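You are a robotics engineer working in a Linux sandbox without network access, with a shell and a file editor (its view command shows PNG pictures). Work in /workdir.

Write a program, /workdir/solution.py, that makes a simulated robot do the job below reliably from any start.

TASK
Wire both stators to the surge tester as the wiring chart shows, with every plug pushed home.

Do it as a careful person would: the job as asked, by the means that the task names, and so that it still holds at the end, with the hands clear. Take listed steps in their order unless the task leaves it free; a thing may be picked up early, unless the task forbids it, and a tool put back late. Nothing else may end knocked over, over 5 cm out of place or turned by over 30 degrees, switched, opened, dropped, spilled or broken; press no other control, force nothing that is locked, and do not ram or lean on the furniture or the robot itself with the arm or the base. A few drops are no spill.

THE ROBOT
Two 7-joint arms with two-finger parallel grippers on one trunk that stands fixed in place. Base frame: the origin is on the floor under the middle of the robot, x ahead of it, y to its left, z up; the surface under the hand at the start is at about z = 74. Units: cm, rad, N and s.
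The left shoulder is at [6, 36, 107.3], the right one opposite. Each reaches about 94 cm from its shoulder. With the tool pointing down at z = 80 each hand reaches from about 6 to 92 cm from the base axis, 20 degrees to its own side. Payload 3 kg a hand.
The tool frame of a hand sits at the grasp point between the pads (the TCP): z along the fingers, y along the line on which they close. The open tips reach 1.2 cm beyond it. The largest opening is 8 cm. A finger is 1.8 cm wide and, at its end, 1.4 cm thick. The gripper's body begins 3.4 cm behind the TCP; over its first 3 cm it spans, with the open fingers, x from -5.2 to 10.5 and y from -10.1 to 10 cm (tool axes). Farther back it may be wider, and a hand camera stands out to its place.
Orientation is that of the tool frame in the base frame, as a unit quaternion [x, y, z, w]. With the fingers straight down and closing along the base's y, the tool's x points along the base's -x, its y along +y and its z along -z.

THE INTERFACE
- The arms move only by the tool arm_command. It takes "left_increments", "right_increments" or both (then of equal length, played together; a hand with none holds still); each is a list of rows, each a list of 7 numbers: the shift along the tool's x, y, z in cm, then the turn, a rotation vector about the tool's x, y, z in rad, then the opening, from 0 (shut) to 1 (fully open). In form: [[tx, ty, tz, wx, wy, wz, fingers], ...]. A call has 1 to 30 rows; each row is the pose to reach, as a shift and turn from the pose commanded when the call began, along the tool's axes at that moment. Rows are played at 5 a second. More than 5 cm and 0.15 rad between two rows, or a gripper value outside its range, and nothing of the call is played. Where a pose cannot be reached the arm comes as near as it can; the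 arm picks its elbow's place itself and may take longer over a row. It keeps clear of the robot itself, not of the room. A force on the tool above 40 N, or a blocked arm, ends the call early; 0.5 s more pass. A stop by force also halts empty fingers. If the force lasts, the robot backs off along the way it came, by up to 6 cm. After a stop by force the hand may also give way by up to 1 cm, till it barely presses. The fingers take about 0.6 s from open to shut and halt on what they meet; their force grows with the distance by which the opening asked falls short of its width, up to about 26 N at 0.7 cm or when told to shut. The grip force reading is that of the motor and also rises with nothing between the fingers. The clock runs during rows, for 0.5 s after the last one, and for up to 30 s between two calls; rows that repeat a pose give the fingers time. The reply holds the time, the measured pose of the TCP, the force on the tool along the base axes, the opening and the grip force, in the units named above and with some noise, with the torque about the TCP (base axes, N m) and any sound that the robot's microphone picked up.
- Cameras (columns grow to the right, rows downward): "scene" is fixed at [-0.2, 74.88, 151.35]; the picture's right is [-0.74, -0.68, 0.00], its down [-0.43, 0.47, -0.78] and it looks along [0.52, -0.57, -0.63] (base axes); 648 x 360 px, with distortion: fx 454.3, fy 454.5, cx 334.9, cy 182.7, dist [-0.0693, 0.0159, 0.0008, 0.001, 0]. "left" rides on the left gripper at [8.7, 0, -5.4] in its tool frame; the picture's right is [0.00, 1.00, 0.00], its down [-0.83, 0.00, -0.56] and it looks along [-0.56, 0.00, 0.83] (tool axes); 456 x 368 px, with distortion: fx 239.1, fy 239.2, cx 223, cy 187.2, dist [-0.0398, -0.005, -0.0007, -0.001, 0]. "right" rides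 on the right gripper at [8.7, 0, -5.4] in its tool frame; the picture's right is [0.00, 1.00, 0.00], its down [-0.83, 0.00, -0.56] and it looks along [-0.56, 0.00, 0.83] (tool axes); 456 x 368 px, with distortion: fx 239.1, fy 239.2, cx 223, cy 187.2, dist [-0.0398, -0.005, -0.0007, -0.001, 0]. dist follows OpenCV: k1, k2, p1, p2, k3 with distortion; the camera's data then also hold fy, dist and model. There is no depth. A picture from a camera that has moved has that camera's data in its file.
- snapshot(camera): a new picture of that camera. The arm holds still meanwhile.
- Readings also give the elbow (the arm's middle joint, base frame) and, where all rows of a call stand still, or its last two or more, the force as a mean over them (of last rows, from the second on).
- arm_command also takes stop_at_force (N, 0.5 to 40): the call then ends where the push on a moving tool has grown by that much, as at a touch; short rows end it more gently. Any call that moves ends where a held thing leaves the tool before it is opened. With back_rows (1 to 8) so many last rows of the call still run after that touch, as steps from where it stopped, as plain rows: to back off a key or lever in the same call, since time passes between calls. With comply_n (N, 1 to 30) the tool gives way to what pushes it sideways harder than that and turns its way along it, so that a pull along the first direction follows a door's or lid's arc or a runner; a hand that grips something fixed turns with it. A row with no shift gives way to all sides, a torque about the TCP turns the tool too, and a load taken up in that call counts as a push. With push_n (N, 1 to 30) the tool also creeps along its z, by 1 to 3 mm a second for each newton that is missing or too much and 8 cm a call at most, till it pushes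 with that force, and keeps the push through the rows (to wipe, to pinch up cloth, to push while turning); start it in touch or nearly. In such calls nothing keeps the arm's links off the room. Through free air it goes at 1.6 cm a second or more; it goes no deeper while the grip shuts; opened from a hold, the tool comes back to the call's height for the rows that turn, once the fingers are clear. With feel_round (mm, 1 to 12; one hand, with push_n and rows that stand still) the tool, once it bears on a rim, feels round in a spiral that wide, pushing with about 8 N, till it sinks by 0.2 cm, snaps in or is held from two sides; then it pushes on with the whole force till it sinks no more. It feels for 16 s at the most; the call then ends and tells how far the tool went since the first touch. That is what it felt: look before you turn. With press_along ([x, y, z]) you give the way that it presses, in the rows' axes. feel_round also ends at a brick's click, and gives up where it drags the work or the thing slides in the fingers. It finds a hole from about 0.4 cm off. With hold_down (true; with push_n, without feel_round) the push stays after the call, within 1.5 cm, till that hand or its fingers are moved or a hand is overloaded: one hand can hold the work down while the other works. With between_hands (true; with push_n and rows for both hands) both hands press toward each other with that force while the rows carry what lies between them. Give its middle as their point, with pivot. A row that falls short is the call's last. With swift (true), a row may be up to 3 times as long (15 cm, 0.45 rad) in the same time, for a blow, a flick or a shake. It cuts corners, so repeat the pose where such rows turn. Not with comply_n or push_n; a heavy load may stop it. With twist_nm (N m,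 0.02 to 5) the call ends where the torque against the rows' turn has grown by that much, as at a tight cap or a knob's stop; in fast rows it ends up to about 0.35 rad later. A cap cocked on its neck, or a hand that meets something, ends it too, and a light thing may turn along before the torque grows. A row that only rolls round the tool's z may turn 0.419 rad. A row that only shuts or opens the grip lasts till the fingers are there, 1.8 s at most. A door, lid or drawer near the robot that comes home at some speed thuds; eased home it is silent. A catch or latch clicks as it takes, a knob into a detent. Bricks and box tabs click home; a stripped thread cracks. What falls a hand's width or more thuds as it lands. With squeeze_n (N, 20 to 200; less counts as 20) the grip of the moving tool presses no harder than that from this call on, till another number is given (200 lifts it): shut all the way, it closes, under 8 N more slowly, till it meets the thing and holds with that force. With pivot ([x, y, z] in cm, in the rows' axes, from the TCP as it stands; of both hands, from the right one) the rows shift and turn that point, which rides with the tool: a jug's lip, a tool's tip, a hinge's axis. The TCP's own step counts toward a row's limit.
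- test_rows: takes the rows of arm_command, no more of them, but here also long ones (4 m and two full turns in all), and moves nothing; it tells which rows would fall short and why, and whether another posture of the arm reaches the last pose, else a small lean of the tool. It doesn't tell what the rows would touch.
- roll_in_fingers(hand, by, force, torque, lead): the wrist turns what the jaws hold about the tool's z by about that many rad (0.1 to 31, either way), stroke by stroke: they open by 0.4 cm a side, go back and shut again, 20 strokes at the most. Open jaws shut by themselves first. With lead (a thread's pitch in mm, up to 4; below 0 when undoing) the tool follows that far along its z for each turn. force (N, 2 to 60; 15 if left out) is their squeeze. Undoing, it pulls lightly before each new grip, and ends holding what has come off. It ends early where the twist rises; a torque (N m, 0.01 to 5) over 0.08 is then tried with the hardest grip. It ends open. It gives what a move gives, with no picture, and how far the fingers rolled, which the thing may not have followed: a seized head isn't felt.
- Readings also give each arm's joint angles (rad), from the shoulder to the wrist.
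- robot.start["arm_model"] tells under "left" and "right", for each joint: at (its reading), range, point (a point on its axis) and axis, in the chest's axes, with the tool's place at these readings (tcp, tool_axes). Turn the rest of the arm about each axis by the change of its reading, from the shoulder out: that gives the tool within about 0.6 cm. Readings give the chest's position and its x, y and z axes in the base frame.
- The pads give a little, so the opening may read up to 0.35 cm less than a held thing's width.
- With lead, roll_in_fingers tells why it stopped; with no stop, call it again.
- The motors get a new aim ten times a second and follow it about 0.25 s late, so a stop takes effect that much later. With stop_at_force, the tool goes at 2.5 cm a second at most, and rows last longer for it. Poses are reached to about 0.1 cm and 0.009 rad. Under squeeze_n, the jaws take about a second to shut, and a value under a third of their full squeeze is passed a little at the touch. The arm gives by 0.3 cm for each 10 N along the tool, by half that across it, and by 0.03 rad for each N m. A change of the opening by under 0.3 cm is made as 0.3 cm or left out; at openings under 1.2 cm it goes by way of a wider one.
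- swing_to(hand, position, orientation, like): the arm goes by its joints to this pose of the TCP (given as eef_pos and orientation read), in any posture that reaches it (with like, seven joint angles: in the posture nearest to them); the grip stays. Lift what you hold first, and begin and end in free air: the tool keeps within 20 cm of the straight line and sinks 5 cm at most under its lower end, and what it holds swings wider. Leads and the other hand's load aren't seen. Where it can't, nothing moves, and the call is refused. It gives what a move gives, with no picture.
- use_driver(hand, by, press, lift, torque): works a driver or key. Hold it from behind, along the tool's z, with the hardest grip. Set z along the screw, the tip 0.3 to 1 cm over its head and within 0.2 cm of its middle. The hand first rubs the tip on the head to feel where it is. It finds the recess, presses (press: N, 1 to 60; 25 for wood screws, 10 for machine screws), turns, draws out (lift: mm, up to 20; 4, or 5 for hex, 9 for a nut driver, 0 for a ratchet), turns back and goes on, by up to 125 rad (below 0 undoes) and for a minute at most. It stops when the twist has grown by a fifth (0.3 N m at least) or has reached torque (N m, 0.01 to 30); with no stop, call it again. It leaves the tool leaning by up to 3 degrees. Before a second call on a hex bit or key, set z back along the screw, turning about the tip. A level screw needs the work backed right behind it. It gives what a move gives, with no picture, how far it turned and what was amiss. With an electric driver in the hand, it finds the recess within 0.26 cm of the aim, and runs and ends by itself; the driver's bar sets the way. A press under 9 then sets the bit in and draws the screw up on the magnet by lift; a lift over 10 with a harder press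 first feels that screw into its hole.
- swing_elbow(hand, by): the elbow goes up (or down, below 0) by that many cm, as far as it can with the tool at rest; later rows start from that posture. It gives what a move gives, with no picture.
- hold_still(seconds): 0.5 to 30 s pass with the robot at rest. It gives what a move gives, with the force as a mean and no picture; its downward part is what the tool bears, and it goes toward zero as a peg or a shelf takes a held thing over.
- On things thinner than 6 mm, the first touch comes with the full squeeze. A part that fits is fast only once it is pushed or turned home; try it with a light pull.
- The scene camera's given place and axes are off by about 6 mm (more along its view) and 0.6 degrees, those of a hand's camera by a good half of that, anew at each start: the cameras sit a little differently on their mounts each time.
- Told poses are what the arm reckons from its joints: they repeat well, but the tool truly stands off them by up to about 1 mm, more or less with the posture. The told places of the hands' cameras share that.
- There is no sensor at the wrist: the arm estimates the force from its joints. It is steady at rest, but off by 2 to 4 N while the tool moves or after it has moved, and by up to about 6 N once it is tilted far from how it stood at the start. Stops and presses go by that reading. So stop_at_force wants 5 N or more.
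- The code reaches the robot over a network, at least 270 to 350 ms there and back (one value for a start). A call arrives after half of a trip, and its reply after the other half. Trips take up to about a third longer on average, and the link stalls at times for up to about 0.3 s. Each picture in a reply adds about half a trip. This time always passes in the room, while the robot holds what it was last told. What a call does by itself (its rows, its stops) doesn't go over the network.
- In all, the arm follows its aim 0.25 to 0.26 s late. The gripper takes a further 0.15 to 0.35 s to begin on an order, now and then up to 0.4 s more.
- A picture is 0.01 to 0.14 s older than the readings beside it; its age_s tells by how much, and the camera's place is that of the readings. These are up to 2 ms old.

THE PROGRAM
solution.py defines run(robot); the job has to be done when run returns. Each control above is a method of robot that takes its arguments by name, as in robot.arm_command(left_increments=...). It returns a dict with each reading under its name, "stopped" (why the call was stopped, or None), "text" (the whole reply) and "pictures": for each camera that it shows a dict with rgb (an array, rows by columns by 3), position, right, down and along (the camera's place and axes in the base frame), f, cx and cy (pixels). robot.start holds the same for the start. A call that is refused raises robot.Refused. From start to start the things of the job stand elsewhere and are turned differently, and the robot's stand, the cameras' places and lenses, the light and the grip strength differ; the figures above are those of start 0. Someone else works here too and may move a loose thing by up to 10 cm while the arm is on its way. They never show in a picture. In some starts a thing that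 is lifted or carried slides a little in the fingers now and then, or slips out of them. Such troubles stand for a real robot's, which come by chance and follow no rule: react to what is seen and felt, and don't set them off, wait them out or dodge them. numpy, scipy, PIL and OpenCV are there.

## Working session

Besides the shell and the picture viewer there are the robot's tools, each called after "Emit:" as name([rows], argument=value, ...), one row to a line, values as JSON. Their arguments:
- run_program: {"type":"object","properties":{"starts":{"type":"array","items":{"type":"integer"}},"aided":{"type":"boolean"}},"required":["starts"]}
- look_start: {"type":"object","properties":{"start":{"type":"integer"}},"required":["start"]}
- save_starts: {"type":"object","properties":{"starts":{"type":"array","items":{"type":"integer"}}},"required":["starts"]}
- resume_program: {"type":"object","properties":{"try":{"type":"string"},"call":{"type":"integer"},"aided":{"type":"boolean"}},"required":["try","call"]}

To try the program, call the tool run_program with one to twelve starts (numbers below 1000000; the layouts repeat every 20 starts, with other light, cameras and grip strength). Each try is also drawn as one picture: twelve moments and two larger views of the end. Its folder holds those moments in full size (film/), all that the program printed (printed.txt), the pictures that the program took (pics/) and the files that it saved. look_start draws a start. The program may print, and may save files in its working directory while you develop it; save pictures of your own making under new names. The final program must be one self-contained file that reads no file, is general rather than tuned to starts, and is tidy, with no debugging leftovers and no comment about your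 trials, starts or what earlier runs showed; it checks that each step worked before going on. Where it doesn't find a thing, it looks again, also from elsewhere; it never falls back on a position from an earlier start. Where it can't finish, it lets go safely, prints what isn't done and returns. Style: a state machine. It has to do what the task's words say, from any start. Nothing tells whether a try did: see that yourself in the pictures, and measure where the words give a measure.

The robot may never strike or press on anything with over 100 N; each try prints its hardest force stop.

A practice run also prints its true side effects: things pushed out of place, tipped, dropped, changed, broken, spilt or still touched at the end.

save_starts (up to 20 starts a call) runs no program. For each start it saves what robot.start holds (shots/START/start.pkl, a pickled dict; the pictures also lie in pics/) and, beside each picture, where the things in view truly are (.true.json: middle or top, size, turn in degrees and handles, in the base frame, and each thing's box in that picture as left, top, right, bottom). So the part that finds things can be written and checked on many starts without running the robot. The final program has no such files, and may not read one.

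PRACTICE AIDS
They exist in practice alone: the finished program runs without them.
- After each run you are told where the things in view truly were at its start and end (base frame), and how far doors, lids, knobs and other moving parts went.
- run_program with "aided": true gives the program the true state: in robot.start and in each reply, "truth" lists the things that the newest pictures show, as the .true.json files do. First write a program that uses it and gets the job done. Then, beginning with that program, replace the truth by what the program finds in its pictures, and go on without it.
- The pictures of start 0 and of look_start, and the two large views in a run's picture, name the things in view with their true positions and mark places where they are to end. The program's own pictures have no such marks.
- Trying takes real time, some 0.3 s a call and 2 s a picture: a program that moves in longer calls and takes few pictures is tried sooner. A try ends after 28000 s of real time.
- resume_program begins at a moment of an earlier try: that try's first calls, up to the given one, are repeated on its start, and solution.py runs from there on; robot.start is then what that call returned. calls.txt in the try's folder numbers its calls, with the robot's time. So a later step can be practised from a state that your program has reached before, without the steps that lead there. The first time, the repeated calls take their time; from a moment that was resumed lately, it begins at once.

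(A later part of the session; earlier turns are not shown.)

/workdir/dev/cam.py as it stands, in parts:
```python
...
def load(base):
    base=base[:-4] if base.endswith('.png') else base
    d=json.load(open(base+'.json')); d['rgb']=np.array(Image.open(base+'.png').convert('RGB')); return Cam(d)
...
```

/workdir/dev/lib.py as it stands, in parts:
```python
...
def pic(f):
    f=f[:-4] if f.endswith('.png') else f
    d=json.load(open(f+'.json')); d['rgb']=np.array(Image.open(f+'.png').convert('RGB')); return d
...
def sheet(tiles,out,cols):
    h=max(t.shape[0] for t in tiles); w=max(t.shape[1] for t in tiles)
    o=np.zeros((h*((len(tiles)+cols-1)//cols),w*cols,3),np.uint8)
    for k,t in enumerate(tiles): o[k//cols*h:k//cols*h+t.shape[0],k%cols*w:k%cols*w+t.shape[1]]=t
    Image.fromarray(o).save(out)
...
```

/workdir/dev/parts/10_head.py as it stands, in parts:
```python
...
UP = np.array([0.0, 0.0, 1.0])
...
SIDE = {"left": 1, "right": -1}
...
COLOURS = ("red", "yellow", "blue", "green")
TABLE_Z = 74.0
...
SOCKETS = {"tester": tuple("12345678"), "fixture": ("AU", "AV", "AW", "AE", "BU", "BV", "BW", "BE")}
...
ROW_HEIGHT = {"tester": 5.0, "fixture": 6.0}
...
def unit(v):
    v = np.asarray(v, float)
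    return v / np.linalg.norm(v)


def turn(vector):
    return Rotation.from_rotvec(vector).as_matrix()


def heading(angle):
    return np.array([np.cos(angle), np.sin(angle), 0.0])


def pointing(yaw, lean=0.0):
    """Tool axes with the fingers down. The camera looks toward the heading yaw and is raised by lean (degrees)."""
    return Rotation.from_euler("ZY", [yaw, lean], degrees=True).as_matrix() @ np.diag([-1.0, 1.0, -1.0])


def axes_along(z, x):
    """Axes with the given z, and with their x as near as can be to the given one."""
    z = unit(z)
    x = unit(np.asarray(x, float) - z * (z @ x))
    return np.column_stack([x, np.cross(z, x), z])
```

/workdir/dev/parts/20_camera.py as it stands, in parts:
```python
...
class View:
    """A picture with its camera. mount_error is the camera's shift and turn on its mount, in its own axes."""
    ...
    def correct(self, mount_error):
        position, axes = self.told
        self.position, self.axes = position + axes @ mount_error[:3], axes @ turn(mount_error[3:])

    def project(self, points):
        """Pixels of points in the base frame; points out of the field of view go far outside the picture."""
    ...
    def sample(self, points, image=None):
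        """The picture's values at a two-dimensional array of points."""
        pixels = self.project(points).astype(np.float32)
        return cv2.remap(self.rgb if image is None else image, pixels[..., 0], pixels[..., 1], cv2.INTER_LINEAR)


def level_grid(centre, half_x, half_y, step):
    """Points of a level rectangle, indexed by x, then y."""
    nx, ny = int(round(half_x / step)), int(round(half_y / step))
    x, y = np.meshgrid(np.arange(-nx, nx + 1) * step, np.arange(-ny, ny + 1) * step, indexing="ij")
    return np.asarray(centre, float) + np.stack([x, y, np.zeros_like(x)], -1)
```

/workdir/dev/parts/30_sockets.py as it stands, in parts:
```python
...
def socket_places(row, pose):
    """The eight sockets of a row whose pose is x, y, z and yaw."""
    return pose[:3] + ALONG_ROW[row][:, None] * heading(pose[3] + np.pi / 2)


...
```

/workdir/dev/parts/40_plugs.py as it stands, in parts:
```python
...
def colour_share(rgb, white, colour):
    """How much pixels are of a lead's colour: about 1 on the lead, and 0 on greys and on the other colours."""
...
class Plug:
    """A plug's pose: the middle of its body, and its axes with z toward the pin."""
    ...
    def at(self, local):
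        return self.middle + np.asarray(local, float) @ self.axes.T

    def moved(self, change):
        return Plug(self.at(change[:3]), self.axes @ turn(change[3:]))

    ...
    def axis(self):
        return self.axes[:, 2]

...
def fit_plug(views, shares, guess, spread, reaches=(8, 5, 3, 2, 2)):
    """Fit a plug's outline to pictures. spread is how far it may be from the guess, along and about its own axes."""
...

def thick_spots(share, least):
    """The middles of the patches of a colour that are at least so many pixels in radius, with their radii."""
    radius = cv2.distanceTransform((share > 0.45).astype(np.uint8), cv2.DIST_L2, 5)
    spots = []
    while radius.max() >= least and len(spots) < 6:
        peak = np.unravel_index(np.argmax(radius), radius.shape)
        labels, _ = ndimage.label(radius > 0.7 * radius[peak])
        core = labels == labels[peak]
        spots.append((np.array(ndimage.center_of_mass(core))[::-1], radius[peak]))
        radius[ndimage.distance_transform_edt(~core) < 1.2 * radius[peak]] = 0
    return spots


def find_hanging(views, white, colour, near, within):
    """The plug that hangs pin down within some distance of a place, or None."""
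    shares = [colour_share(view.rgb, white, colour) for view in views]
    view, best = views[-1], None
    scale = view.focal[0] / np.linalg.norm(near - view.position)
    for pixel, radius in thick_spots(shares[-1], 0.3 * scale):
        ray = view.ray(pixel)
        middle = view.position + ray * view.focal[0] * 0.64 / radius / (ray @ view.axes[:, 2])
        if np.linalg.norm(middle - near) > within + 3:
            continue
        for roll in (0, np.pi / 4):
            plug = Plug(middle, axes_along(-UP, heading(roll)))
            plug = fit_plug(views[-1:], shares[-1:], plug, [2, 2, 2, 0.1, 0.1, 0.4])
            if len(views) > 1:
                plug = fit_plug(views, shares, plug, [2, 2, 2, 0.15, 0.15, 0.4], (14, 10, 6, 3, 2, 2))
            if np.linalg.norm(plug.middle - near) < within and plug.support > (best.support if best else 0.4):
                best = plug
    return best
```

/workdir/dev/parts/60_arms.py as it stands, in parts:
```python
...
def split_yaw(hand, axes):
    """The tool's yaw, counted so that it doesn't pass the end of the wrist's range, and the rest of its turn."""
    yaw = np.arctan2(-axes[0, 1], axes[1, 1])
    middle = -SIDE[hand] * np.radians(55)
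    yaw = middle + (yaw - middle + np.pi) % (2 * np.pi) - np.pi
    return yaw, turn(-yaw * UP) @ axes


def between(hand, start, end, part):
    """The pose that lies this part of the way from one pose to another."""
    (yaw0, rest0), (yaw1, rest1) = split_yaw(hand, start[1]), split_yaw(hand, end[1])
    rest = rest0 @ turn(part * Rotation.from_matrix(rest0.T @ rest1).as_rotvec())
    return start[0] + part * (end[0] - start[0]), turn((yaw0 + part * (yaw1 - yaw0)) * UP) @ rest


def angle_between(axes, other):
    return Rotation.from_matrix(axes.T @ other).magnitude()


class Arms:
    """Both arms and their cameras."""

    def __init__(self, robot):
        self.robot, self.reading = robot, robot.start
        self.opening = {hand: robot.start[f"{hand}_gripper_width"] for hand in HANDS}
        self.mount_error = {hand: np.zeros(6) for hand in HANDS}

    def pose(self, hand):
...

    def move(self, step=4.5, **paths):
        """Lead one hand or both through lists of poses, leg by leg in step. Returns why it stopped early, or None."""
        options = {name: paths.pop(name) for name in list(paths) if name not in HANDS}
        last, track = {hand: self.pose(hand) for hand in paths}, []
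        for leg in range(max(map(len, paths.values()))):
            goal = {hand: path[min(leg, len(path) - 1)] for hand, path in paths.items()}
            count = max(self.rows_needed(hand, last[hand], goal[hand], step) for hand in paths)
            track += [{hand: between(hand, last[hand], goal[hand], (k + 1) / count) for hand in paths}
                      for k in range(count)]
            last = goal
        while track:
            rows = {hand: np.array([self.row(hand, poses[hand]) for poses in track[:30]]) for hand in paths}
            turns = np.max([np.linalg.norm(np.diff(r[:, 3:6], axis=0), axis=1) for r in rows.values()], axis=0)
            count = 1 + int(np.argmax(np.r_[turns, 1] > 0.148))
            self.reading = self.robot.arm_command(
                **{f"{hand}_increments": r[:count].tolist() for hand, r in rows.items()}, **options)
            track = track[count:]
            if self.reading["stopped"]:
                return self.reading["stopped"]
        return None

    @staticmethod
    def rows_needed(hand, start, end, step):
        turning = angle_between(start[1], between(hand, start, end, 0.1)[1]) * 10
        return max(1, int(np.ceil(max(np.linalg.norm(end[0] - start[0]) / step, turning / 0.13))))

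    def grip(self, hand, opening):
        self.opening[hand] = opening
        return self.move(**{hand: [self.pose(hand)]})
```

```bash
cd /workdir; cat > dev/parts/35_chart.py <<'E'


# ---------------------------------------------------------------- chart

CHART_SIZE, CHART_LEAN = (42.0, 30.0), np.radians(30)
CHART_LINES = 2.0 + 2.96 * np.arange(7, -1, -1)
# The strokes of the letters, in cm from a letter's middle.
LETTERS = {"A": [[(-0.95, -1.1), (0, 1.1), (0.95, -1.1)], [(-0.6, -0.4), (0.6, -0.4)]],
           "B": [[(-0.75, 0), (0.4, 0), (0.7, 0.5), (0.4, 1), (-0.75, 1), (-0.75, -1), (0.5, -1), (0.8, -0.5), (0.4, 0)]],
           "U": [[(-0.8, 1.1), (-0.8, -0.5), (-0.4, -1), (0.4, -1), (0.8, -0.5), (0.8, 1.1)]],
           "V": [[(-0.9, 1.1), (0, -1.1), (0.9, 1.1)]],
           "W": [[(-1.4, 1.1), (-0.75, -1.1), (0, 1), (0.75, -1.1), (1.4, 1.1)]],
           "E": [[(0.8, 1), (-0.7, 1), (-0.7, -1), (0.8, -1)], [(-0.7, 0), (0.7, 0)]]}


def on_chart(pose, u, v):
    """Points of the chart, u to the right of its middle and v up from its foot. Its pose is x, y and yaw."""
    x, y, yaw = np.moveaxis(np.asarray(pose, float), -1, 0)[..., None]
    back = v * np.sin(CHART_LEAN)
    return np.stack(np.broadcast_arrays(x + u * np.sin(yaw) + back * np.cos(yaw), y - u * np.cos(yaw) + back * np.sin(yaw),
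                                        TABLE_Z + v * np.cos(CHART_LEAN)), -1)


def chart_marks(fine):
    """Places on the chart, with 1 where it is printed in colour and -1 where it is white."""
    marks = [(u, v, 1) for v in CHART_LINES for u in (-4.2, -0.4, 3.4)]
    marks += [(u, v, -1) for v in CHART_LINES[::2] for u in (-13, 11.5)]
    marks += [(u, v, -1) for v in (-1.5, 26) for u in (-4, -0.4, 3)] + [(u, 13, -1) for u in (-16, 16)]
    if fine:
        marks += [(u, v, 1) for v in CHART_LINES for u in (-10.5, -8, 6.5, 8.9)]
        marks += [(u, v + dv, -1) for v in CHART_LINES for u, dv in ((-11.4, 0), (9.8, 0), (-5.1, 1), (4.4, 1), (-8, 1), (7, -1))]
    return np.array(marks).T


def find_chart(view, white):
    """The chart's pose, and how well it fits the picture, from 0 to 1."""
    coloured = np.max([colour_share(view.rgb, white, colour) for colour in COLOURS], axis=0)

    def scores(poses, blur, fine):
        u, v, sign = chart_marks(fine)
        values = view.sample(on_chart(poses, u, v), cv2.GaussianBlur(coloured, (0, 0), blur))
        return values[:, sign > 0].mean(1) - values[:, sign < 0].mean(1)

    def around(pose, steps, counts):
        return pose + np.stack(np.meshgrid(*[np.arange(-n, n + 1) for n in counts]), -1).reshape(-1, 3) * steps

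    poses = around(np.array([80, 20, 0]), [2.5, 2.5, 0.15], (12, 22, 4))
    best = (-1.0, None)
    for pose in poses[np.argsort(scores(poses, 3, False))[-5:]]:
        for size, blur, count in ((0.8, 1.5, 6), (0.3, 1, 4), (0.1, 0.7, 4)):
            trials = around(pose, size * np.array([1, 0.6, 0.04]), (count,) * 3)
            fits = scores(trials, blur, True)
            pose = trials[np.argmax(fits)]
        best = max(best, (fits.max(), pose), key=lambda pair: pair[0])
    return best[1], best[0]


def letter_fits(patch, letter, step):
    """The best match of a letter anywhere in a patch of the chart."""
    drawn = np.zeros((int(2.9 / step), int(3.5 / step if letter == "W" else 2.7 / step)), np.float32)
    for stroke in LETTERS[letter]:
        pixels = np.array(stroke) * [1, -1] / step + (np.array(drawn.shape[::-1]) - 1) / 2
        cv2.polylines(drawn, [np.round(pixels).astype(np.int32)], False, 1, int(0.4 / step))
    return cv2.matchTemplate(-patch, cv2.GaussianBlur(drawn, (0, 0), 0.15 / step), cv2.TM_CCOEFF_NORMED).max()


def read_chart(view, white, pose):
    """The chart's lines as (tester socket, fixture socket, colour), or None if they make no whole wiring."""
    step, wiring = 0.05, []

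    def patch(left, right, v, half):
        u, v = np.meshgrid(np.arange(left, right, step), v + np.arange(half, -half, -step))
        return view.sample(on_chart(pose, u.ravel(), v.ravel()).reshape(u.shape + (3,)))

    for k, v in enumerate(CHART_LINES):
        colour = max(COLOURS, key=lambda name: colour_share(patch(-4.5, 3.8, v, 1), white, name).mean())
        name = "".join(max(letters, key=lambda letter: letter_fits(patch(*span, v, 1.8).mean(2), letter, step))
                       for letters, span in (("AB", (10.5, 14.5)), ("UVWE", (13.9, 18.4))))
        wiring.append((k, SOCKETS["fixture"].index(name), colour))
    return wiring if len({fixture for _, fixture, _ in wiring}) == 8 else None
E
cat > /tmp/a.py <<'E'
import sys,time; sys.path.insert(0,'dev')
from lib import *
import pickle,glob
rows=pickle.load(open('dev/rows20.pkl','rb')); ch={}
for s in range(20):
    d=pickle.load(open('shots/%d/start.pkl'%s,'rb')); v=View(d['pictures']['scene'])
    t=time.time(); W=np.median(v.rgb.reshape(-1,3),0)**.5
    pose,sc=find_chart(v,W); w=read_chart(v,W,pose)
    print(s,pose,round(sc,2),(pose[:2]-rows[s][0][:2]).round(1),round(time.time()-t,1),w and ''.join(SOCKETS['fixture'][f]+c[0]+' ' for _,f,c in w)); ch[s]=(pose,sc)
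pickle.dump(ch,open('dev/charts20.pkl','wb'))
E
python3 /tmp/a.py
```

```text
0 [70.9   39.58   0.032] 0.57 [11.9 39.3] 0.3 None
1 [73.    28.58   0.066] 0.73 [13.9 38.4] 0.3 None
2 [75.    35.72   0.026] 0.52 [16.1 41.7] 0.3 None
3 [82.2  22.68 -0.03] 0.67 [18.6 38.3] 0.2 AUr BUr AVy BVy AWb BWb AEg BEg 
4 [77.8  40.18  0.01] 0.58 [13.8 40. ] 0.2 AUr BUr AVy BVy AWb BWb AEg BEg 
5 [86.1  38.4   0.02] 0.45 [17.5 38.5] 0.3 None
6 [79.1   39.3    0.042] 0.68 [21.5 38.6] 0.2 AUr BUr AVy BVy AWb BWb AEg BEg 
7 [86.9   45.64  -0.124] 0.75 [18.5 41.2] 0.2 AUr BUr AVy BVy AWb BWb AEg BEg 
8 [85.    40.34  -0.048] 0.22 [26.9 40.1] 0.2 None
9 [92.1   36.56  -0.034] 0.73 [18.3 41.5] 0.2 AUr BUr AVy BVy AWb BWb AEg BEg 
10 [70.6   40.76   0.002] 0.73 [17.  40.4] 0.2 AUr BUr AVy BVy AWb BWb AEg BEg 
11 [90.5   35.3   -0.002] 0.55 [16.3 40.8] 0.2 AUr BUr AVy BVy AWb BWb AEg BEg 
12 [75.6   40.64  -0.006] 0.67 [13.3 41. ] 0.2 None
13 [73.3   35.6   -0.136] 0.7 [14.  40.5] 0.2 AUr BUr AVy BVy AWb BWb AEg BEg 
14 [87.6   40.08  -0.002] 0.64 [18.2 39.8] 0.3 AUr BUr AVy BVy AWb BWb AEg BEg 
15 [88.8   29.48  -0.008] 0.37 [19.8 39.7] 0.2 None
16 [64.7  67.98  0.22] 0.13 [ 0.6 78.8] 0.2 None
17 [85.    30.64   0.002] 0.76 [16.4 42.1] 0.2 AUr BUr AVy BVy AWb BWb AEg BEg 
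18 [70.8   33.32   0.032] 0.63 [12.1 38.7] 0.3 None
19 [76.2  40.42 -0.07] 0.38 [12.5 46.7] 0.3 None
```

```bash
cd /workdir; python3 - <<'E'
s=open('dev/parts/40_plugs.py').read()
s=s.replace("def thick_spots(share, least):","def thick_spots(share, least, most=6):").replace("len(spots) < 6","len(spots) < most")
s=s.replace('''    """The middles of the patches of a colour that are at least so many pixels in radius, with their radii."""''','''    """The patches of a colour that are at least so many pixels in radius: middle, radius and lengthwise direction."""''')
s=s.replace('''        core = labels == labels[peak]
        spots.append((np.array(ndimage.center_of_mass(core))[::-1], radius[peak]))
        radius[ndimage.distance_transform_edt(~core) < 1.2 * radius[peak]] = 0
''','''        core = labels == labels[peak]
        pixels = np.argwhere(core)[:, ::-1]
        spread = pixels - pixels.mean(0)
        spots.append((pixels.mean(0), radius[peak], np.linalg.eigh(spread.T @ spread)[1][:, 1]))
        radius[cv2.distanceTransform((~core).astype(np.uint8), cv2.DIST_L2, 5) < 1.2 * radius[peak]] = 0
''').replace("for pixel, radius in thick_spots","for pixel, radius, _ in thick_spots")
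s+='''

def cord_side(view, share, plug):
    """How much more of the lead's colour lies behind a plug's body than ahead of it."""
    along, across = np.meshgrid(np.r_[1.7:2.4:0.1, 3.6:4.4:0.2], np.linspace(-0.6, 0.6, 9))
    sideways = unit(np.cross(plug.axis, plug.middle - view.position))
    behind, ahead = (view.sample(plug.middle + sign * along[..., None] * plug.axis + across[..., None] * sideways, share)
                     for sign in (-1, 1))
    return behind.mean() - ahead.mean()


def find_lying(view, white, colour, centre, half):
    """The plugs of a colour that lie flat on the table within a square."""
    step, found = 0.1, []
    share = colour_share(view.rgb, white, colour)
    grid = level_grid([centre[0], centre[1], TABLE_Z + 0.6], half, half, step)
    for pixel, radius, lengthwise in thick_spots(view.sample(grid, share), 0.36 / step, 14):
        if radius * step > 0.95:
            continue
        plug = Plug(grid[0, 0] + step * np.r_[pixel[::-1], 0], axes_along(np.r_[lengthwise[::-1], 0], UP))
        plug = fit_plug([view], [share], plug, [0.1, 1, 1, 0.4, 0.05, 0.1], (5, 3, 2, 2))
        if cord_side(view, share, plug) < 0:
            plug = plug.moved(np.array([0, 0, 0, np.pi, 0, 0]))
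        plug = fit_plug([view], [share], plug, [0.1, 1, 1, 0.4, 0.05, 0.1], (3, 2, 2))
        if plug.support > 0.55 and all(np.linalg.norm(plug.middle - other.middle) > 1 for other in found):
            found.append(plug)
    return found


def unbroken(view, white, colour, plug, other):
    """How plainly the cord between two plugs shows at its faintest place: low where another lead lies over it."""
    step = 0.1
    grid = level_grid([*plug.middle[:2], TABLE_Z + 0.3], 24, 24, step)
    share = view.sample(grid, colour_share(view.rgb, white, colour))
    ends = [tuple(np.clip(np.round((end.middle - grid[0, 0])[:2] / step).astype(int), 0, len(grid) - 1)) for end in (plug, other)]
    for level in np.arange(0.6, 0.04, -0.05):
        labels, _ = ndimage.label(share > level, np.ones((3, 3)))
        if labels[ends[0]] == labels[ends[1]] > 0:
            return level
    return 0.0
'''
open('dev/parts/40_plugs.py','w').write(s)
E
cat > /tmp/a.py <<'E'
import sys,time; sys.path.insert(0,'dev')
from lib import *
import pickle,glob
rows=pickle.load(open('dev/rows20.pkl','rb')); tiles=[]
for s in range(12):
    fs=sorted(glob.glob('runs/005_start%d/pics/*.png'%s))[3:5]
    for f in fs:
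        v=View(pic(f)); sd=1 if 'left' in f else -1
        W=np.median(v.rgb[20:200,120:330].reshape(-1,3),0)*[.985,1,1.06]
        im=Image.fromarray(v.rgb.astype(np.uint8)).resize((912,736)); d=ImageDraw.Draw(im); out=[]; t=time.time()
        for c in COLOURS:
            ps=find_lying(v,W,c,rows[s][1][:2]+[3,sd*30],26)
            ps=[p for p in ps if sd*(p.middle[1]-rows[s][1][1])>17]
            for p in ps: d.line([*(v.project(p.middle)*2),*(v.project(p.tip)*2)],fill=(255,0,255),width=2)
            out.append('%s %s %s'%(c[0],[round(float(p.support),2) for p in ps],round(unbroken(v,W,c,*ps),2) if len(ps)==2 else '-'))
        print(s,sd,' | '.join(out),round(time.time()-t,1)); tiles.append(np.array(im.crop((130,60,830,560)).resize((476,340))))
sheet(tiles[:16],'/tmp/m.png',4)
E
python3 /tmp/a.py
```

```text
0 1 r [0.92, 0.93] 0.55 | y [0.97, 0.95] 0.45 | b [0.55, 0.96, 0.96] - | g [0.8, 0.82] 0.45 0.7
0 -1 r [0.94, 0.93] 0.45 | y [0.94, 0.95] 0.05 | b [0.91, 0.91] 0.3 | g [0.85, 0.84] 0.0 0.4
1 1 r [0.92] - | y [0.97, 0.95] 0.5 | b [0.94, 0.95] 0.45 | g [0.72, 0.75] 0.5 0.5
1 -1 r [0.9, 0.92] 0.55 | y [0.96, 0.98] 0.5 | b [0.87, 0.93] 0.4 | g [0.79, 0.85] 0.6 0.4
2 1 r [0.9, 0.9] 0.6 | y [0.96, 0.91] 0.5 | b [0.96, 0.93] 0.0 | g [0.8, 0.86] 0.0 0.5
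2 -1 r [0.96, 0.96] 0.55 | y [0.94, 0.95] 0.5 | b [0.93, 0.92] 0.35 | g [0.84, 0.87] 0.6 0.4
3 1 r [0.9, 0.93] 0.4 | y [0.79, 0.83] 0.45 | b [0.96, 0.96] 0.2 | g [0.75, 0.8] 0.45 0.5
3 -1 r [0.91, 0.95] 0.5 | y [0.97, 0.96] 0.45 | b [0.91, 0.92] 0.4 | g [0.87, 0.92] 0.55 0.4
4 1 r [0.98, 0.98] 0.4 | y [0.6, 0.9] 0.35 | b [0.61, 0.98, 0.96] - | g [0.81, 0.8] 0.35 0.5
4 -1 r [0.97, 0.97] 0.1 | y [0.94, 0.96] 0.4 | b [0.95, 0.95] 0.0 | g [0.9, 0.87] 0.45 0.4
5 1 r [0.97, 0.95] 0.4 | y [0.91, 0.95] 0.05 | b [0.9, 0.94] 0.3 | g [0.66, 0.63] 0.0 0.4
5 -1 r [0.91, 0.95] 0.6 | y [0.96, 0.95] 0.45 | b [0.84, 0.87] 0.6 | g [0.8, 0.88] 0.6 0.4
6 1 r [0.95, 0.97] 0.55 | y [0.88, 0.95] 0.45 | b [0.96, 0.97] 0.35 | g [0.75, 0.91] 0.5 0.3
6 -1 r [0.97, 0.96] 0.45 | y [0.97, 0.96] 0.4 | b [0.94, 0.95] 0.3 | g [0.89, 0.89] 0.45 0.4
7 1 r [0.95, 0.98] 0.45 | y [0.84, 0.95] 0.05 | b [0.95, 0.96] 0.35 | g [0.7, 0.74] 0.0 0.5
7 -1 r [0.93, 0.91] 0.55 | y [0.97, 0.96] 0.5 | b [0.92, 0.92] 0.5 | g [0.85, 0.84] 0.6 0.3
8 1 r [0.94, 0.96] 0.6 | y [0.91, 0.94] 0.45 | b [0.95, 0.96] 0.3 | g [0.89, 0.85] 0.5 0.4
8 -1 r [0.92, 0.93] 0.05 | y [0.95, 0.96] 0.05 | b [0.9, 0.89] 0.5 | g [0.85, 0.88] 0.6 0.4
9 1 r [0.93, 0.9] 0.55 | y [0.74, 0.87] 0.5 | b [0.88, 0.91] 0.35 | g [0.62] - 0.5
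9 -1 r [0.78, 0.91] 0.0 | y [0.96, 0.98] 0.05 | b [0.91, 0.86] 0.0 | g [0.86, 0.89] 0.6 0.4
10 1 r [0.8] - | y [0.93, 0.93] 0.4 | b [0.95, 0.94] 0.0 | g [0.89, 0.94] 0.3 0.4
10 -1 r [0.95, 0.93] 0.5 | y [0.95, 0.97] 0.05 | b [0.96, 0.96] 0.4 | g [0.86, 0.84] 0.0 0.4
11 1 r [0.92, 0.97] 0.05 | y [0.93, 0.96] 0.35 | b [0.97, 0.96] 0.0 | g [0.78, 0.82] 0.35 0.5
11 -1 r [0.9, 0.88] 0.5 | y [0.97, 0.99] 0.4 | b [0.77, 0.77] 0.5 | g [0.85, 0.91] 0.6 0.4
```

View /tmp/m.png

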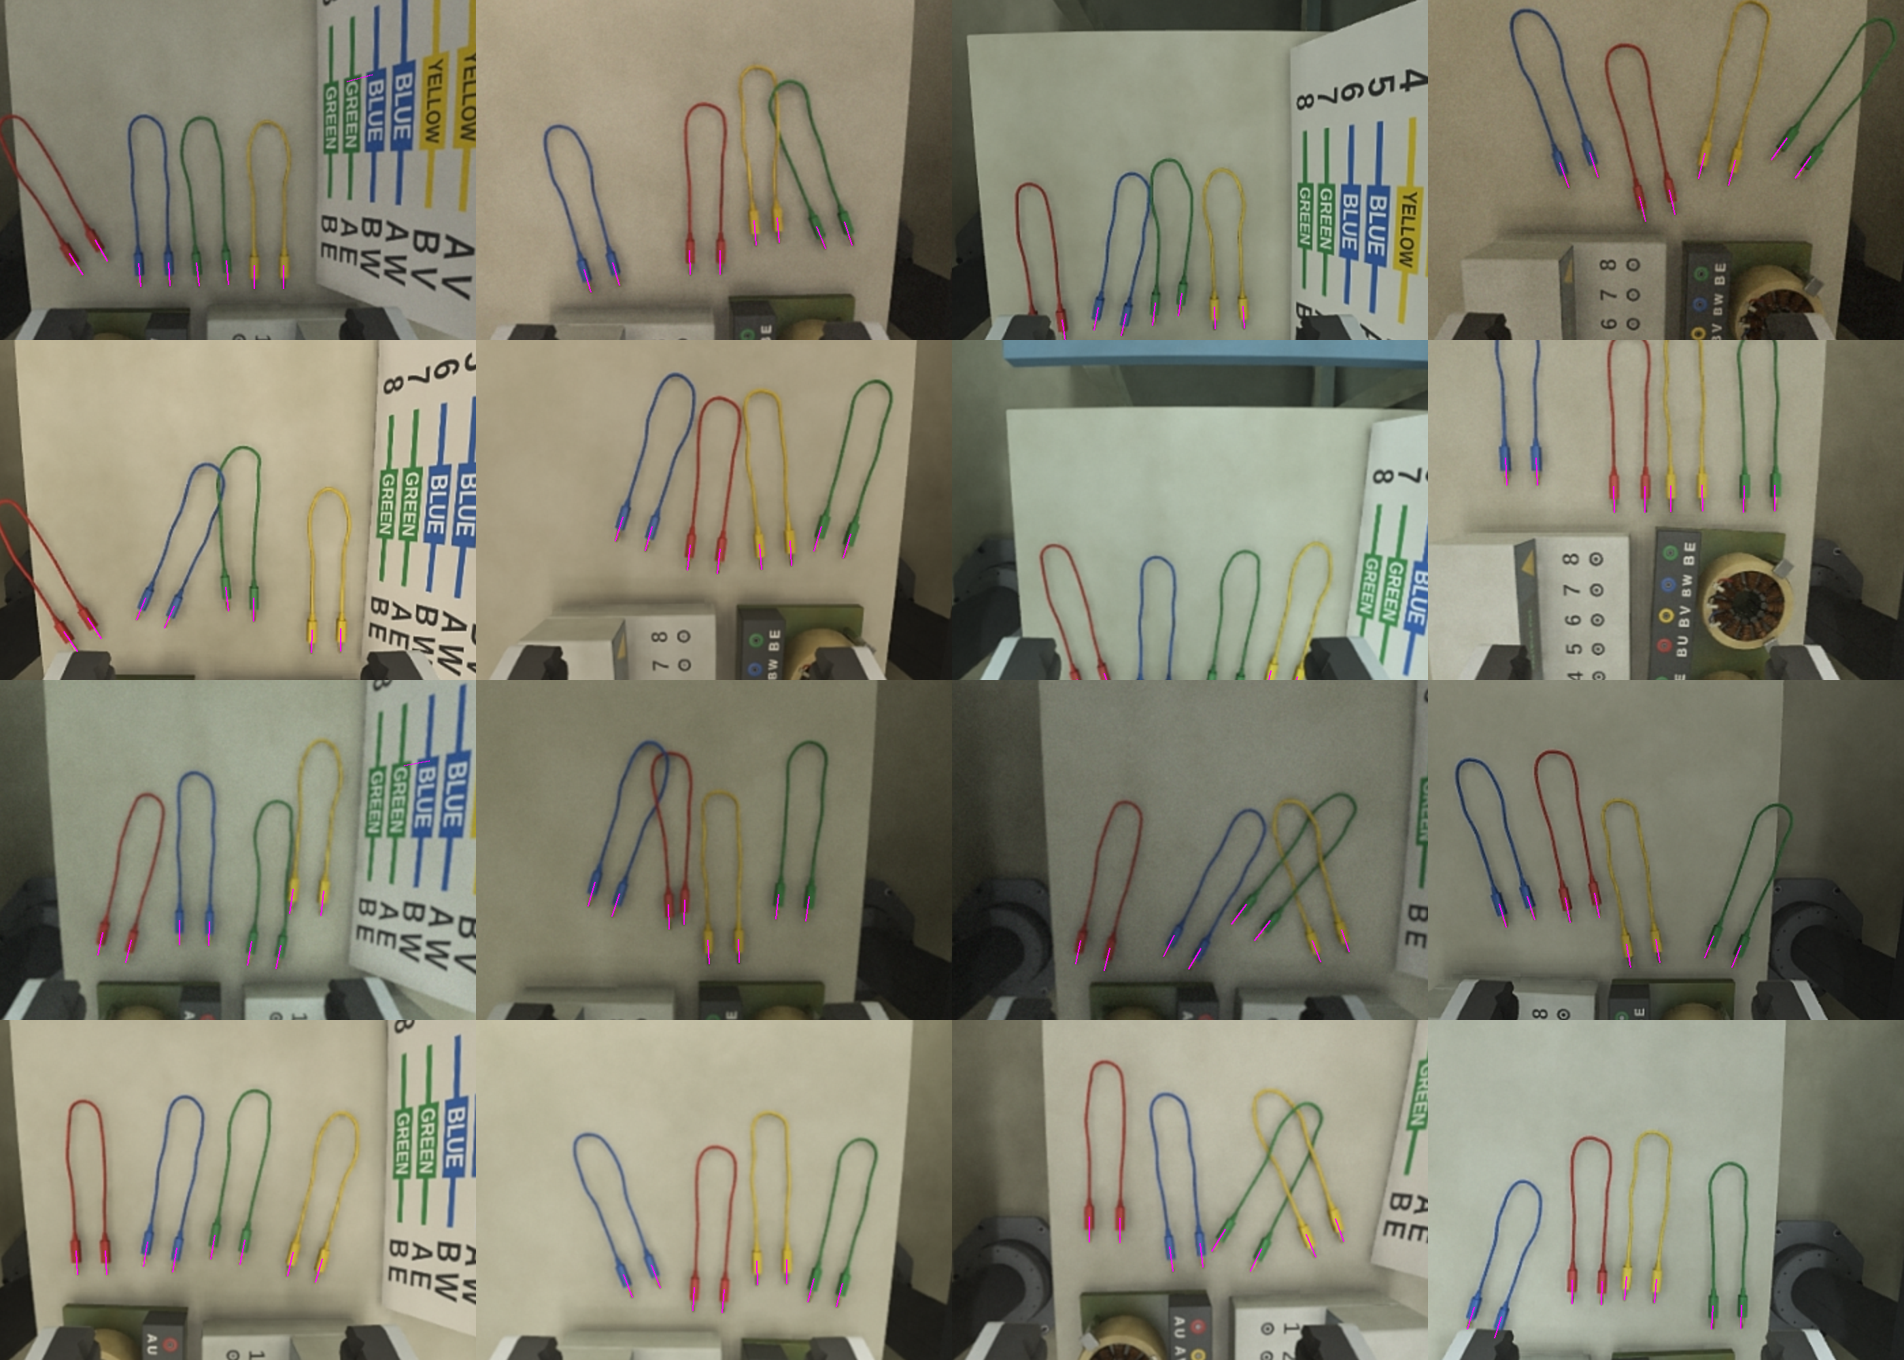

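```bash
cd /workdir; cat >> dev/parts/30_sockets.py <<'E'


def calibrate(sightings, rows):
    """A camera's mount error and the rows' poses from (view, row, rings) sightings, with the misfit in pixels."""
    def unpack(values):
        return values[:6], {row: values[6 + 4 * k:10 + 4 * k] for k, row in enumerate(SOCKETS)}

    def misfit(values):
        mount_error, poses = unpack(values)
        errors = [mount_error[:3] / 0.3 * 0.2, mount_error[3:] / 0.006 * 0.2,
                  [(poses[row][2] - TABLE_Z - ROW_HEIGHT[row]) / 0.2 * 0.2 for row in SOCKETS]]
        for view, row, rings in sightings:
            view.correct(mount_error)
            errors += [view.project(socket_places(row, poses[row])[k]) - pixel for k, pixel in rings.items()]
        return np.concatenate(errors)

    fit = least_squares(misfit, np.concatenate([np.zeros(6)] + [rows[row] for row in SOCKETS]), loss="soft_l1", f_scale=0.4)
    return *unpack(fit.x), np.sqrt(np.mean(misfit(fit.x) ** 2))


def white_level(view, pose):
    """The colour of the tester's light grey deck."""
    places = socket_places("tester", pose) - 2.4 * heading(pose[3])
    return np.median(view.sample(np.array([level_grid(place, 0.6, 1.5, 0.3).reshape(-1, 3) for place in places])), (0, 1))
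E
cat >> dev/parts/40_plugs.py <<'E'


def follow_cord(view, share, plug, length):
    """Places along the cord of a lying plug: distance from the body's middle, point and direction toward the plug."""
    point, angle = plug.at([0, 0, -2.5]), np.arctan2(-plug.axis[1], -plug.axis[0])
    places = []
    for back in np.arange(3.0, length, 0.5):
        point[2] = max(TABLE_Z + 0.2, point[2] - 0.05)
        angles = angle + np.radians(np.arange(-24, 25, 4))
        ways = np.array([heading(a) for a in angles])
        shown = view.sample(point + ways[:, None] * np.linspace(0.5, 1.4, 7)[:, None], share).mean(1)
        if shown.max() < 0.2:
            break
        angle = np.average(angles, weights=np.maximum(shown - 0.7 * shown.max(), 0))
        point = point + 0.5 * heading(angle)
        places.append((back, point.copy(), -heading(angle)))
    return places
E
cat > dev/parts/50_grasps.py <<'E'


# ---------------------------------------------------------------- room for the hands

def box_points(low, high, spacing=1.6):
    """Points on the faces of a box."""
    ticks = [np.linspace(a, b, int(np.ceil((b - a) / spacing)) + 1) for a, b in zip(low, high)]
    points = np.stack(np.meshgrid(*ticks), -1).reshape(-1, 3)
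    return points[np.any(np.isclose(points, low) | np.isclose(points, high), axis=1)]


# The hand behind its fingertips, in the tool's axes: knuckles, body, the box on its back, the camera and the wrist.
HAND_POINTS = np.vstack([box_points((-1.1, -4, -3.6), (1.1, 4, -2)), box_points((-2.2, -10.2, -6), (2.2, 10.2, -3.6)),
                         box_points((-3.2, -10.2, -10.5), (3.2, 10.2, -6), 3), box_points((-5.2, -2.1, -8.2), (-2.9, 2.1, -4.2)),
                         box_points((7.5, -1.3, -8), (11, 1.3, -4.5)), box_points((-5, -5, -25), (5, 5, -10.5), 5)])


def finger_points(opening):
    return np.vstack([box_points((-0.9, y, -2), (0.9, y + 1.4, 1.2)) for y in (opening / 2, -opening / 2 - 1.4)])


class Obstacles:
    """The tester, the fixture with its stators, the plugs in their sockets and the chart, as boxes."""

    SHAPES = {"tester": [((-4, -16, -5), (7.1, 16, 0)), ((7.1, -16, -5), (18.5, 16, 7))],
              "fixture": [((-3.2, -16.5, -6), (2, 16.5, 0)), ((-14.2, -13.2, -6), (-3.2, 13.2, 2.6)),
                          ((-15, -15.5, -6), (2, 15.5, -4.4))]}

    def __init__(self, rows, chart, filled):
        self.boxes = [(rows[row][:3], turn(rows[row][3] * UP), *corners) for row in rows for corners in self.SHAPES[row]]
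        self.boxes += [(socket_places(row, rows[row])[k], np.eye(3), (-0.7, -0.7, 0), (0.7, 0.7, 4.5)) for row, k in filled]
        foot, facing = np.r_[chart[:2], TABLE_Z], turn(chart[2] * UP)
        width, height = CHART_SIZE
        self.boxes += [(foot, facing @ turn([0, CHART_LEAN, 0]), (0, -width / 2, 0), (15, width / 2, height))]

    def clearance(self, points):
        """Each point's distance from the nearest box, below 0 inside."""
        gaps = []
        for origin, axes, low, high in self.boxes:
            local = (points - origin) @ axes
            beyond = np.maximum(low - local, local - high)
            gaps.append(np.linalg.norm(np.maximum(beyond, 0), axis=-1) + np.minimum(beyond.max(-1), 0))
        return np.min(gaps, axis=0)

    def hides(self, point, view):
        return self.clearance(np.linspace(point, view.position, 60)).min() < -0.3


def spare_reach(hand, position, axes):
    """How much farther the arm could stretch with the tool in this pose."""
    flange = position - 20.7 * axes[:, 2] - (6, 36 * SIDE[hand], 107.3)
    along = flange @ axes[:, 2]
    return 71.5 - np.hypot(np.linalg.norm(flange - along * axes[:, 2]) - 8.8, along)


def within_wrist_range(hand, position, yaw):
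    bearing = np.degrees(np.arctan2(position[1] - 36 * SIDE[hand], position[0] - 6))
    counted = np.degrees(split_yaw(hand, pointing(yaw))[0])
    return -105 < -SIDE[hand] * (counted - bearing) < 195


class Grasp:
    """A way to take a lying lead, so far back from the middle of a plug's body."""

    def __init__(self, hand, plug, back, pose, opening, cost):
        self.hand, self.plug, self.back, self.pose, self.opening, self.cost = hand, plug, back, pose, opening, cost


def plan_grasp(hand, view, white, colour, plug, obstacles):
    """The best grasp on a lying plug or on the cord behind it, with the camera on the cord's side. None if there is none."""
    shares = {name: colour_share(view.rgb, white, name) for name in COLOURS}
    leads = np.max(list(shares.values()), axis=0)
    places = [(back, plug.at([0, 0, -back]), plug.axis) for back in (0.3, -0.5, 0.9)]
    places += follow_cord(view, shares[colour], plug, 9)[3::2]
    turns = [(skew, lean, roll) for skew in (0, -12, 12, -24, 24) for lean in (0, -12, 15, -24, 30) for roll in (0, -9, 9)]
    trials = [(0.3 * abs(back - 0.3) ** 0.5 + 1.2 * (back > 2) + (skew / 25) ** 2 + (lean / 30) ** 2 + (roll / 8) ** 2,
               back, point, way, skew, lean, roll) for back, point, way in places for skew, lean, roll in turns]
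    best = None
    for cost, back, point, way, skew, lean, roll in sorted(trials, key=lambda trial: trial[0]):
        if best and cost >= best.cost:
            break
        on_cord = back > 2
        yaw = np.degrees(np.arctan2(way[1], way[0])) + skew
        axes = pointing(yaw, lean) @ turn([np.radians(roll), 0, 0])
        opening = (1.3 if on_cord else 2.1) + abs(skew) / 35
        fingers = finger_points(opening) @ axes.T
        level = axes[:, 2] * [1, 1, 0]
        position = np.r_[(point - 0.7 * level)[:2], TABLE_Z - fingers[:, 2].min() + (0.0 if on_cord else 0.15)]
        if (on_cord and roll) or not within_wrist_range(hand, position, yaw):
            continue
        if min(spare_reach(hand, position + lift * UP, axes) for lift in (0, 6)) < 0:
            continue
        body = position + HAND_POINTS @ axes.T
        room = min(obstacles.clearance(np.vstack([body, position + fingers])).min(), body[:, 2].min() - TABLE_Z - 1)
        if room < 0.2:
            continue
        along, across = np.meshgrid(np.linspace(-1.1, 1.1, 9), np.linspace(opening / 2 - 0.1, opening / 2 + 1.5, 8))
        crowding = max(view.sample(point + along[..., None] * heading(np.radians(yaw))
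                                   + side * across[..., None] * heading(np.radians(yaw + 90)), leads).mean() for side in (1, -1))
        cost += 4 * max(1.5 - room, 0) + 25 * max(crowding - 0.02, 0)
        if not best or cost < best.cost:
            best = Grasp(hand, plug, back, (position, axes), opening, cost)
    return best
E
python3 - <<'E'
p='/workdir/dev/parts/60_arms.py'; s=open(p).read()
a=s.index("def between("); b=s.index("def angle_between")
s=s[:a]+'''def between(hand, start, end, part):
    """The pose that lies this part of the way from one pose to another."""
    (yaw0, rest0), (yaw1, rest1) = split_yaw(hand, start[1]), split_yaw(hand, end[1])
    if angle_between(start[1], end[1]) < 1.75 and abs(yaw1 - yaw0) < np.pi:
        yaw0, rest0, yaw1, rest1 = 0, start[1], 0, end[1]
    rest = rest0 @ turn(part * Rotation.from_matrix(rest0.T @ rest1).as_rotvec())
    return start[0] + part * (end[0] - start[0]), turn((yaw0 + part * (yaw1 - yaw0)) * UP) @ rest


'''+s[b:]
s=s.replace('''class Arms:''','''class Interrupted(Exception):
    """A move ended early: the hand met something, or what it held has left it."""


class Arms:''')
a=s.index("    def move(self"); 
s=s[:a]+'''    def move(self, step=4.5, **paths):
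        """Lead one hand or both through lists of poses, leg by leg in step."""
        last, track = {hand: self.pose(hand) for hand in paths}, []
        for leg in range(max(map(len, paths.values()))):
            goal = {hand: path[min(leg, len(path) - 1)] for hand, path in paths.items()}
            count = max(self.rows_needed(hand, last[hand], goal[hand], step) for hand in paths)
            track += [{hand: between(hand, last[hand], goal[hand], (k + 1) / count) for hand in paths}
                      for k in range(count)]
            last = goal
        while track:
            rows = {hand: np.array([self.row(hand, poses[hand]) for poses in track[:30]]) for hand in paths}
            steps = np.array([np.diff(r[:, :6], axis=0, prepend=0) for r in rows.values()])
            if self.too_long(steps[:, 0]).any():
                track.insert(0, {hand: between(hand, self.pose(hand), track[0][hand], 0.5) for hand in paths})
                continue
            count = int(np.argmax(np.r_[self.too_long(steps).any(0), True]))
            self.play(**{hand: r[:count] for hand, r in rows.items()})
            track = track[count:]

    @staticmethod
    def too_long(steps):
        return (np.linalg.norm(steps[..., :3], axis=-1) > 4.9) | (np.linalg.norm(steps[..., 3:], axis=-1) > 0.148)

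    @staticmethod
    def rows_needed(hand, start, end, step):
        turning = angle_between(start[1], between(hand, start, end, 0.1)[1]) * 10
        return max(1, int(np.ceil(max(np.linalg.norm(end[0] - start[0]) / step, turning / 0.12))))

    def play(self, **rows):
        self.reading = self.robot.arm_command(**{f"{hand}_increments": np.asarray(r).tolist() for hand, r in rows.items()})
        if self.reading["stopped"]:
            raise Interrupted(self.reading["stopped"])

    def shift(self, hand, by, step=0.3):
        """Move a hand's aim by a short way in the base frame, whatever presses on the hand."""
        count = max(1, int(np.ceil(np.linalg.norm(by) / step)))
        local = by @ self.pose(hand)[1]
        self.play(**{hand: [[*(local * (k + 1) / count), 0, 0, 0, self.opening[hand] / 8] for k in range(count)]})

    def grip(self, hand, opening):
        self.opening[hand] = opening
        self.shift(hand, np.zeros(3))

    def wait(self, seconds):
        self.reading = self.robot.hold_still(seconds=seconds)

    def heard(self, sound):
        return sound in self.reading["text"].partition("heard:")[2]
'''
open(p,'w').write(s)
E
cat > /tmp/a.py <<'E'
import sys,time; sys.path.insert(0,'dev')
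from lib import *
import pickle,glob
rows=pickle.load(open('dev/rows20.pkl','rb')); ch=pickle.load(open('dev/charts20.pkl','rb'))
for s in range(12):
    fs=sorted(glob.glob('runs/005_start%d/pics/*.png'%s))[3:5]
    ob=Obstacles({'tester':rows[s][0],'fixture':rows[s][1]},ch[s][0],[('tester',0),('tester',7),('fixture',0),('fixture',7)])
    for f in fs:
        v=View(pic(f)); sd=1 if 'left' in f else -1; h='left' if sd>0 else 'right'
        W=np.median(v.rgb[20:200,120:330].reshape(-1,3),0)*[.985,1,1.06]; out=[]; t=time.time()
        for c in COLOURS:
            ps=[p for p in find_lying(v,W,c,rows[s][1][:2]+[3,sd*30],26) if not ob.hides(p.middle,v)]
            gs=[g for g in (plan_grasp(h,v,W,c,p,ob) for p in ps) if g]
            g=min(gs,key=lambda g:g.cost) if gs else None
            out.append('%s%d %s'%(c[0],len(ps),'b%.1f c%.1f tilt%d'%(g.back,g.cost,np.degrees(np.arccos(-g.pose[1][2,2]))) if g else None))
        print(s,h[0],' | '.join(out),round(time.time()-t,1))
E
python3 /tmp/a.py
```

```text
0 l r2 b0.3 c1.5 tilt0 | y2 b0.3 c1.5 tilt11 | b2 b0.3 c0.7 tilt0 | g2 b0.3 c1.3 tilt12 1.7
0 r r2 b0.3 c1.2 tilt0 | y2 b8.5 c3.1 tilt0 | b2 b0.3 c1.0 tilt11 | g2 b0.3 c1.2 tilt0 1.5
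1 l r1 b0.3 c1.6 tilt0 | y2 b0.3 c1.7 tilt0 | b2 b0.3 c1.0 tilt0 | g2 b0.3 c1.2 tilt0 1.2
1 r r2 b0.3 c1.4 tilt11 | y2 b0.3 c1.6 tilt0 | b2 b0.3 c0.7 tilt0 | g2 b0.3 c1.4 tilt0 1.0
2 l r2 b0.3 c2.3 tilt0 | y2 b0.3 c5.3 tilt14 | b2 b0.3 c1.5 tilt0 | g2 b0.3 c1.8 tilt0 2.1
2 r r2 b0.3 c1.4 tilt0 | y2 b0.3 c1.8 tilt0 | b2 b0.3 c1.0 tilt0 | g2 b0.3 c1.6 tilt0 1.2
3 l r2 b0.3 c2.0 tilt0 | y2 b0.3 c2.0 tilt0 | b2 b0.3 c1.5 tilt0 | g2 b0.3 c1.8 tilt0 1.7
3 r r2 b0.3 c1.1 tilt12 | y2 b0.3 c1.6 tilt12 | b2 b0.3 c1.0 tilt0 | g2 b0.3 c1.7 tilt0 1.3
4 l r2 b0.3 c1.2 tilt0 | y2 b0.3 c2.7 tilt8 | b2 b0.3 c0.8 tilt0 | g2 b0.3 c1.3 tilt11 1.4
4 r r2 b6.5 c3.2 tilt0 | y2 b0.3 c1.5 tilt11 | b2 b0.3 c0.9 tilt0 | g2 b0.3 c1.3 tilt0 1.5
5 l r2 b0.3 c1.4 tilt0 | y2 b0.3 c1.6 tilt0 | b2 b0.3 c0.9 tilt12 | g2 b0.3 c1.4 tilt0 1.4
5 r r2 b0.3 c0.9 tilt0 | y2 b0.3 c1.1 tilt11 | b2 b0.3 c0.6 tilt0 | g2 b0.3 c1.3 tilt0 0.9
6 l r2 b0.3 c1.8 tilt0 | y2 b0.3 c2.0 tilt0 | b2 b0.3 c1.2 tilt0 | g2 b0.3 c1.6 tilt0 1.3
6 r r2 b0.3 c1.6 tilt12 | y2 b0.3 c1.7 tilt0 | b2 b0.3 c0.8 tilt0 | g2 b0.3 c1.7 tilt0 1.1/tmp/a.py:15: RuntimeWarning: invalid value encountered in arccos
  out.append('%s%d %s'%(c[0],len(ps),'b%.1f c%.1f tilt%d'%(g.back,g.cost,np.degrees(np.arccos(-g.pose[1][2,2]))) if g else None))
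Traceback (most recent call last):
  File "/tmp/a.py", line 15, in <module>
    out.append('%s%d %s'%(c[0],len(ps),'b%.1f c%.1f tilt%d'%(g.back,g.cost,np.degrees(np.arccos(-g.pose[1][2,2]))) if g else None))
                                       ~~~~~~~~~~~~~~~~~~~~^~~~~~~~~~~~~~~~~~~~~~~~~~~~~~~~~~~~~~~~~~~~~~~~~~~~~~~
ValueError: cannot convert float NaN to integer
```

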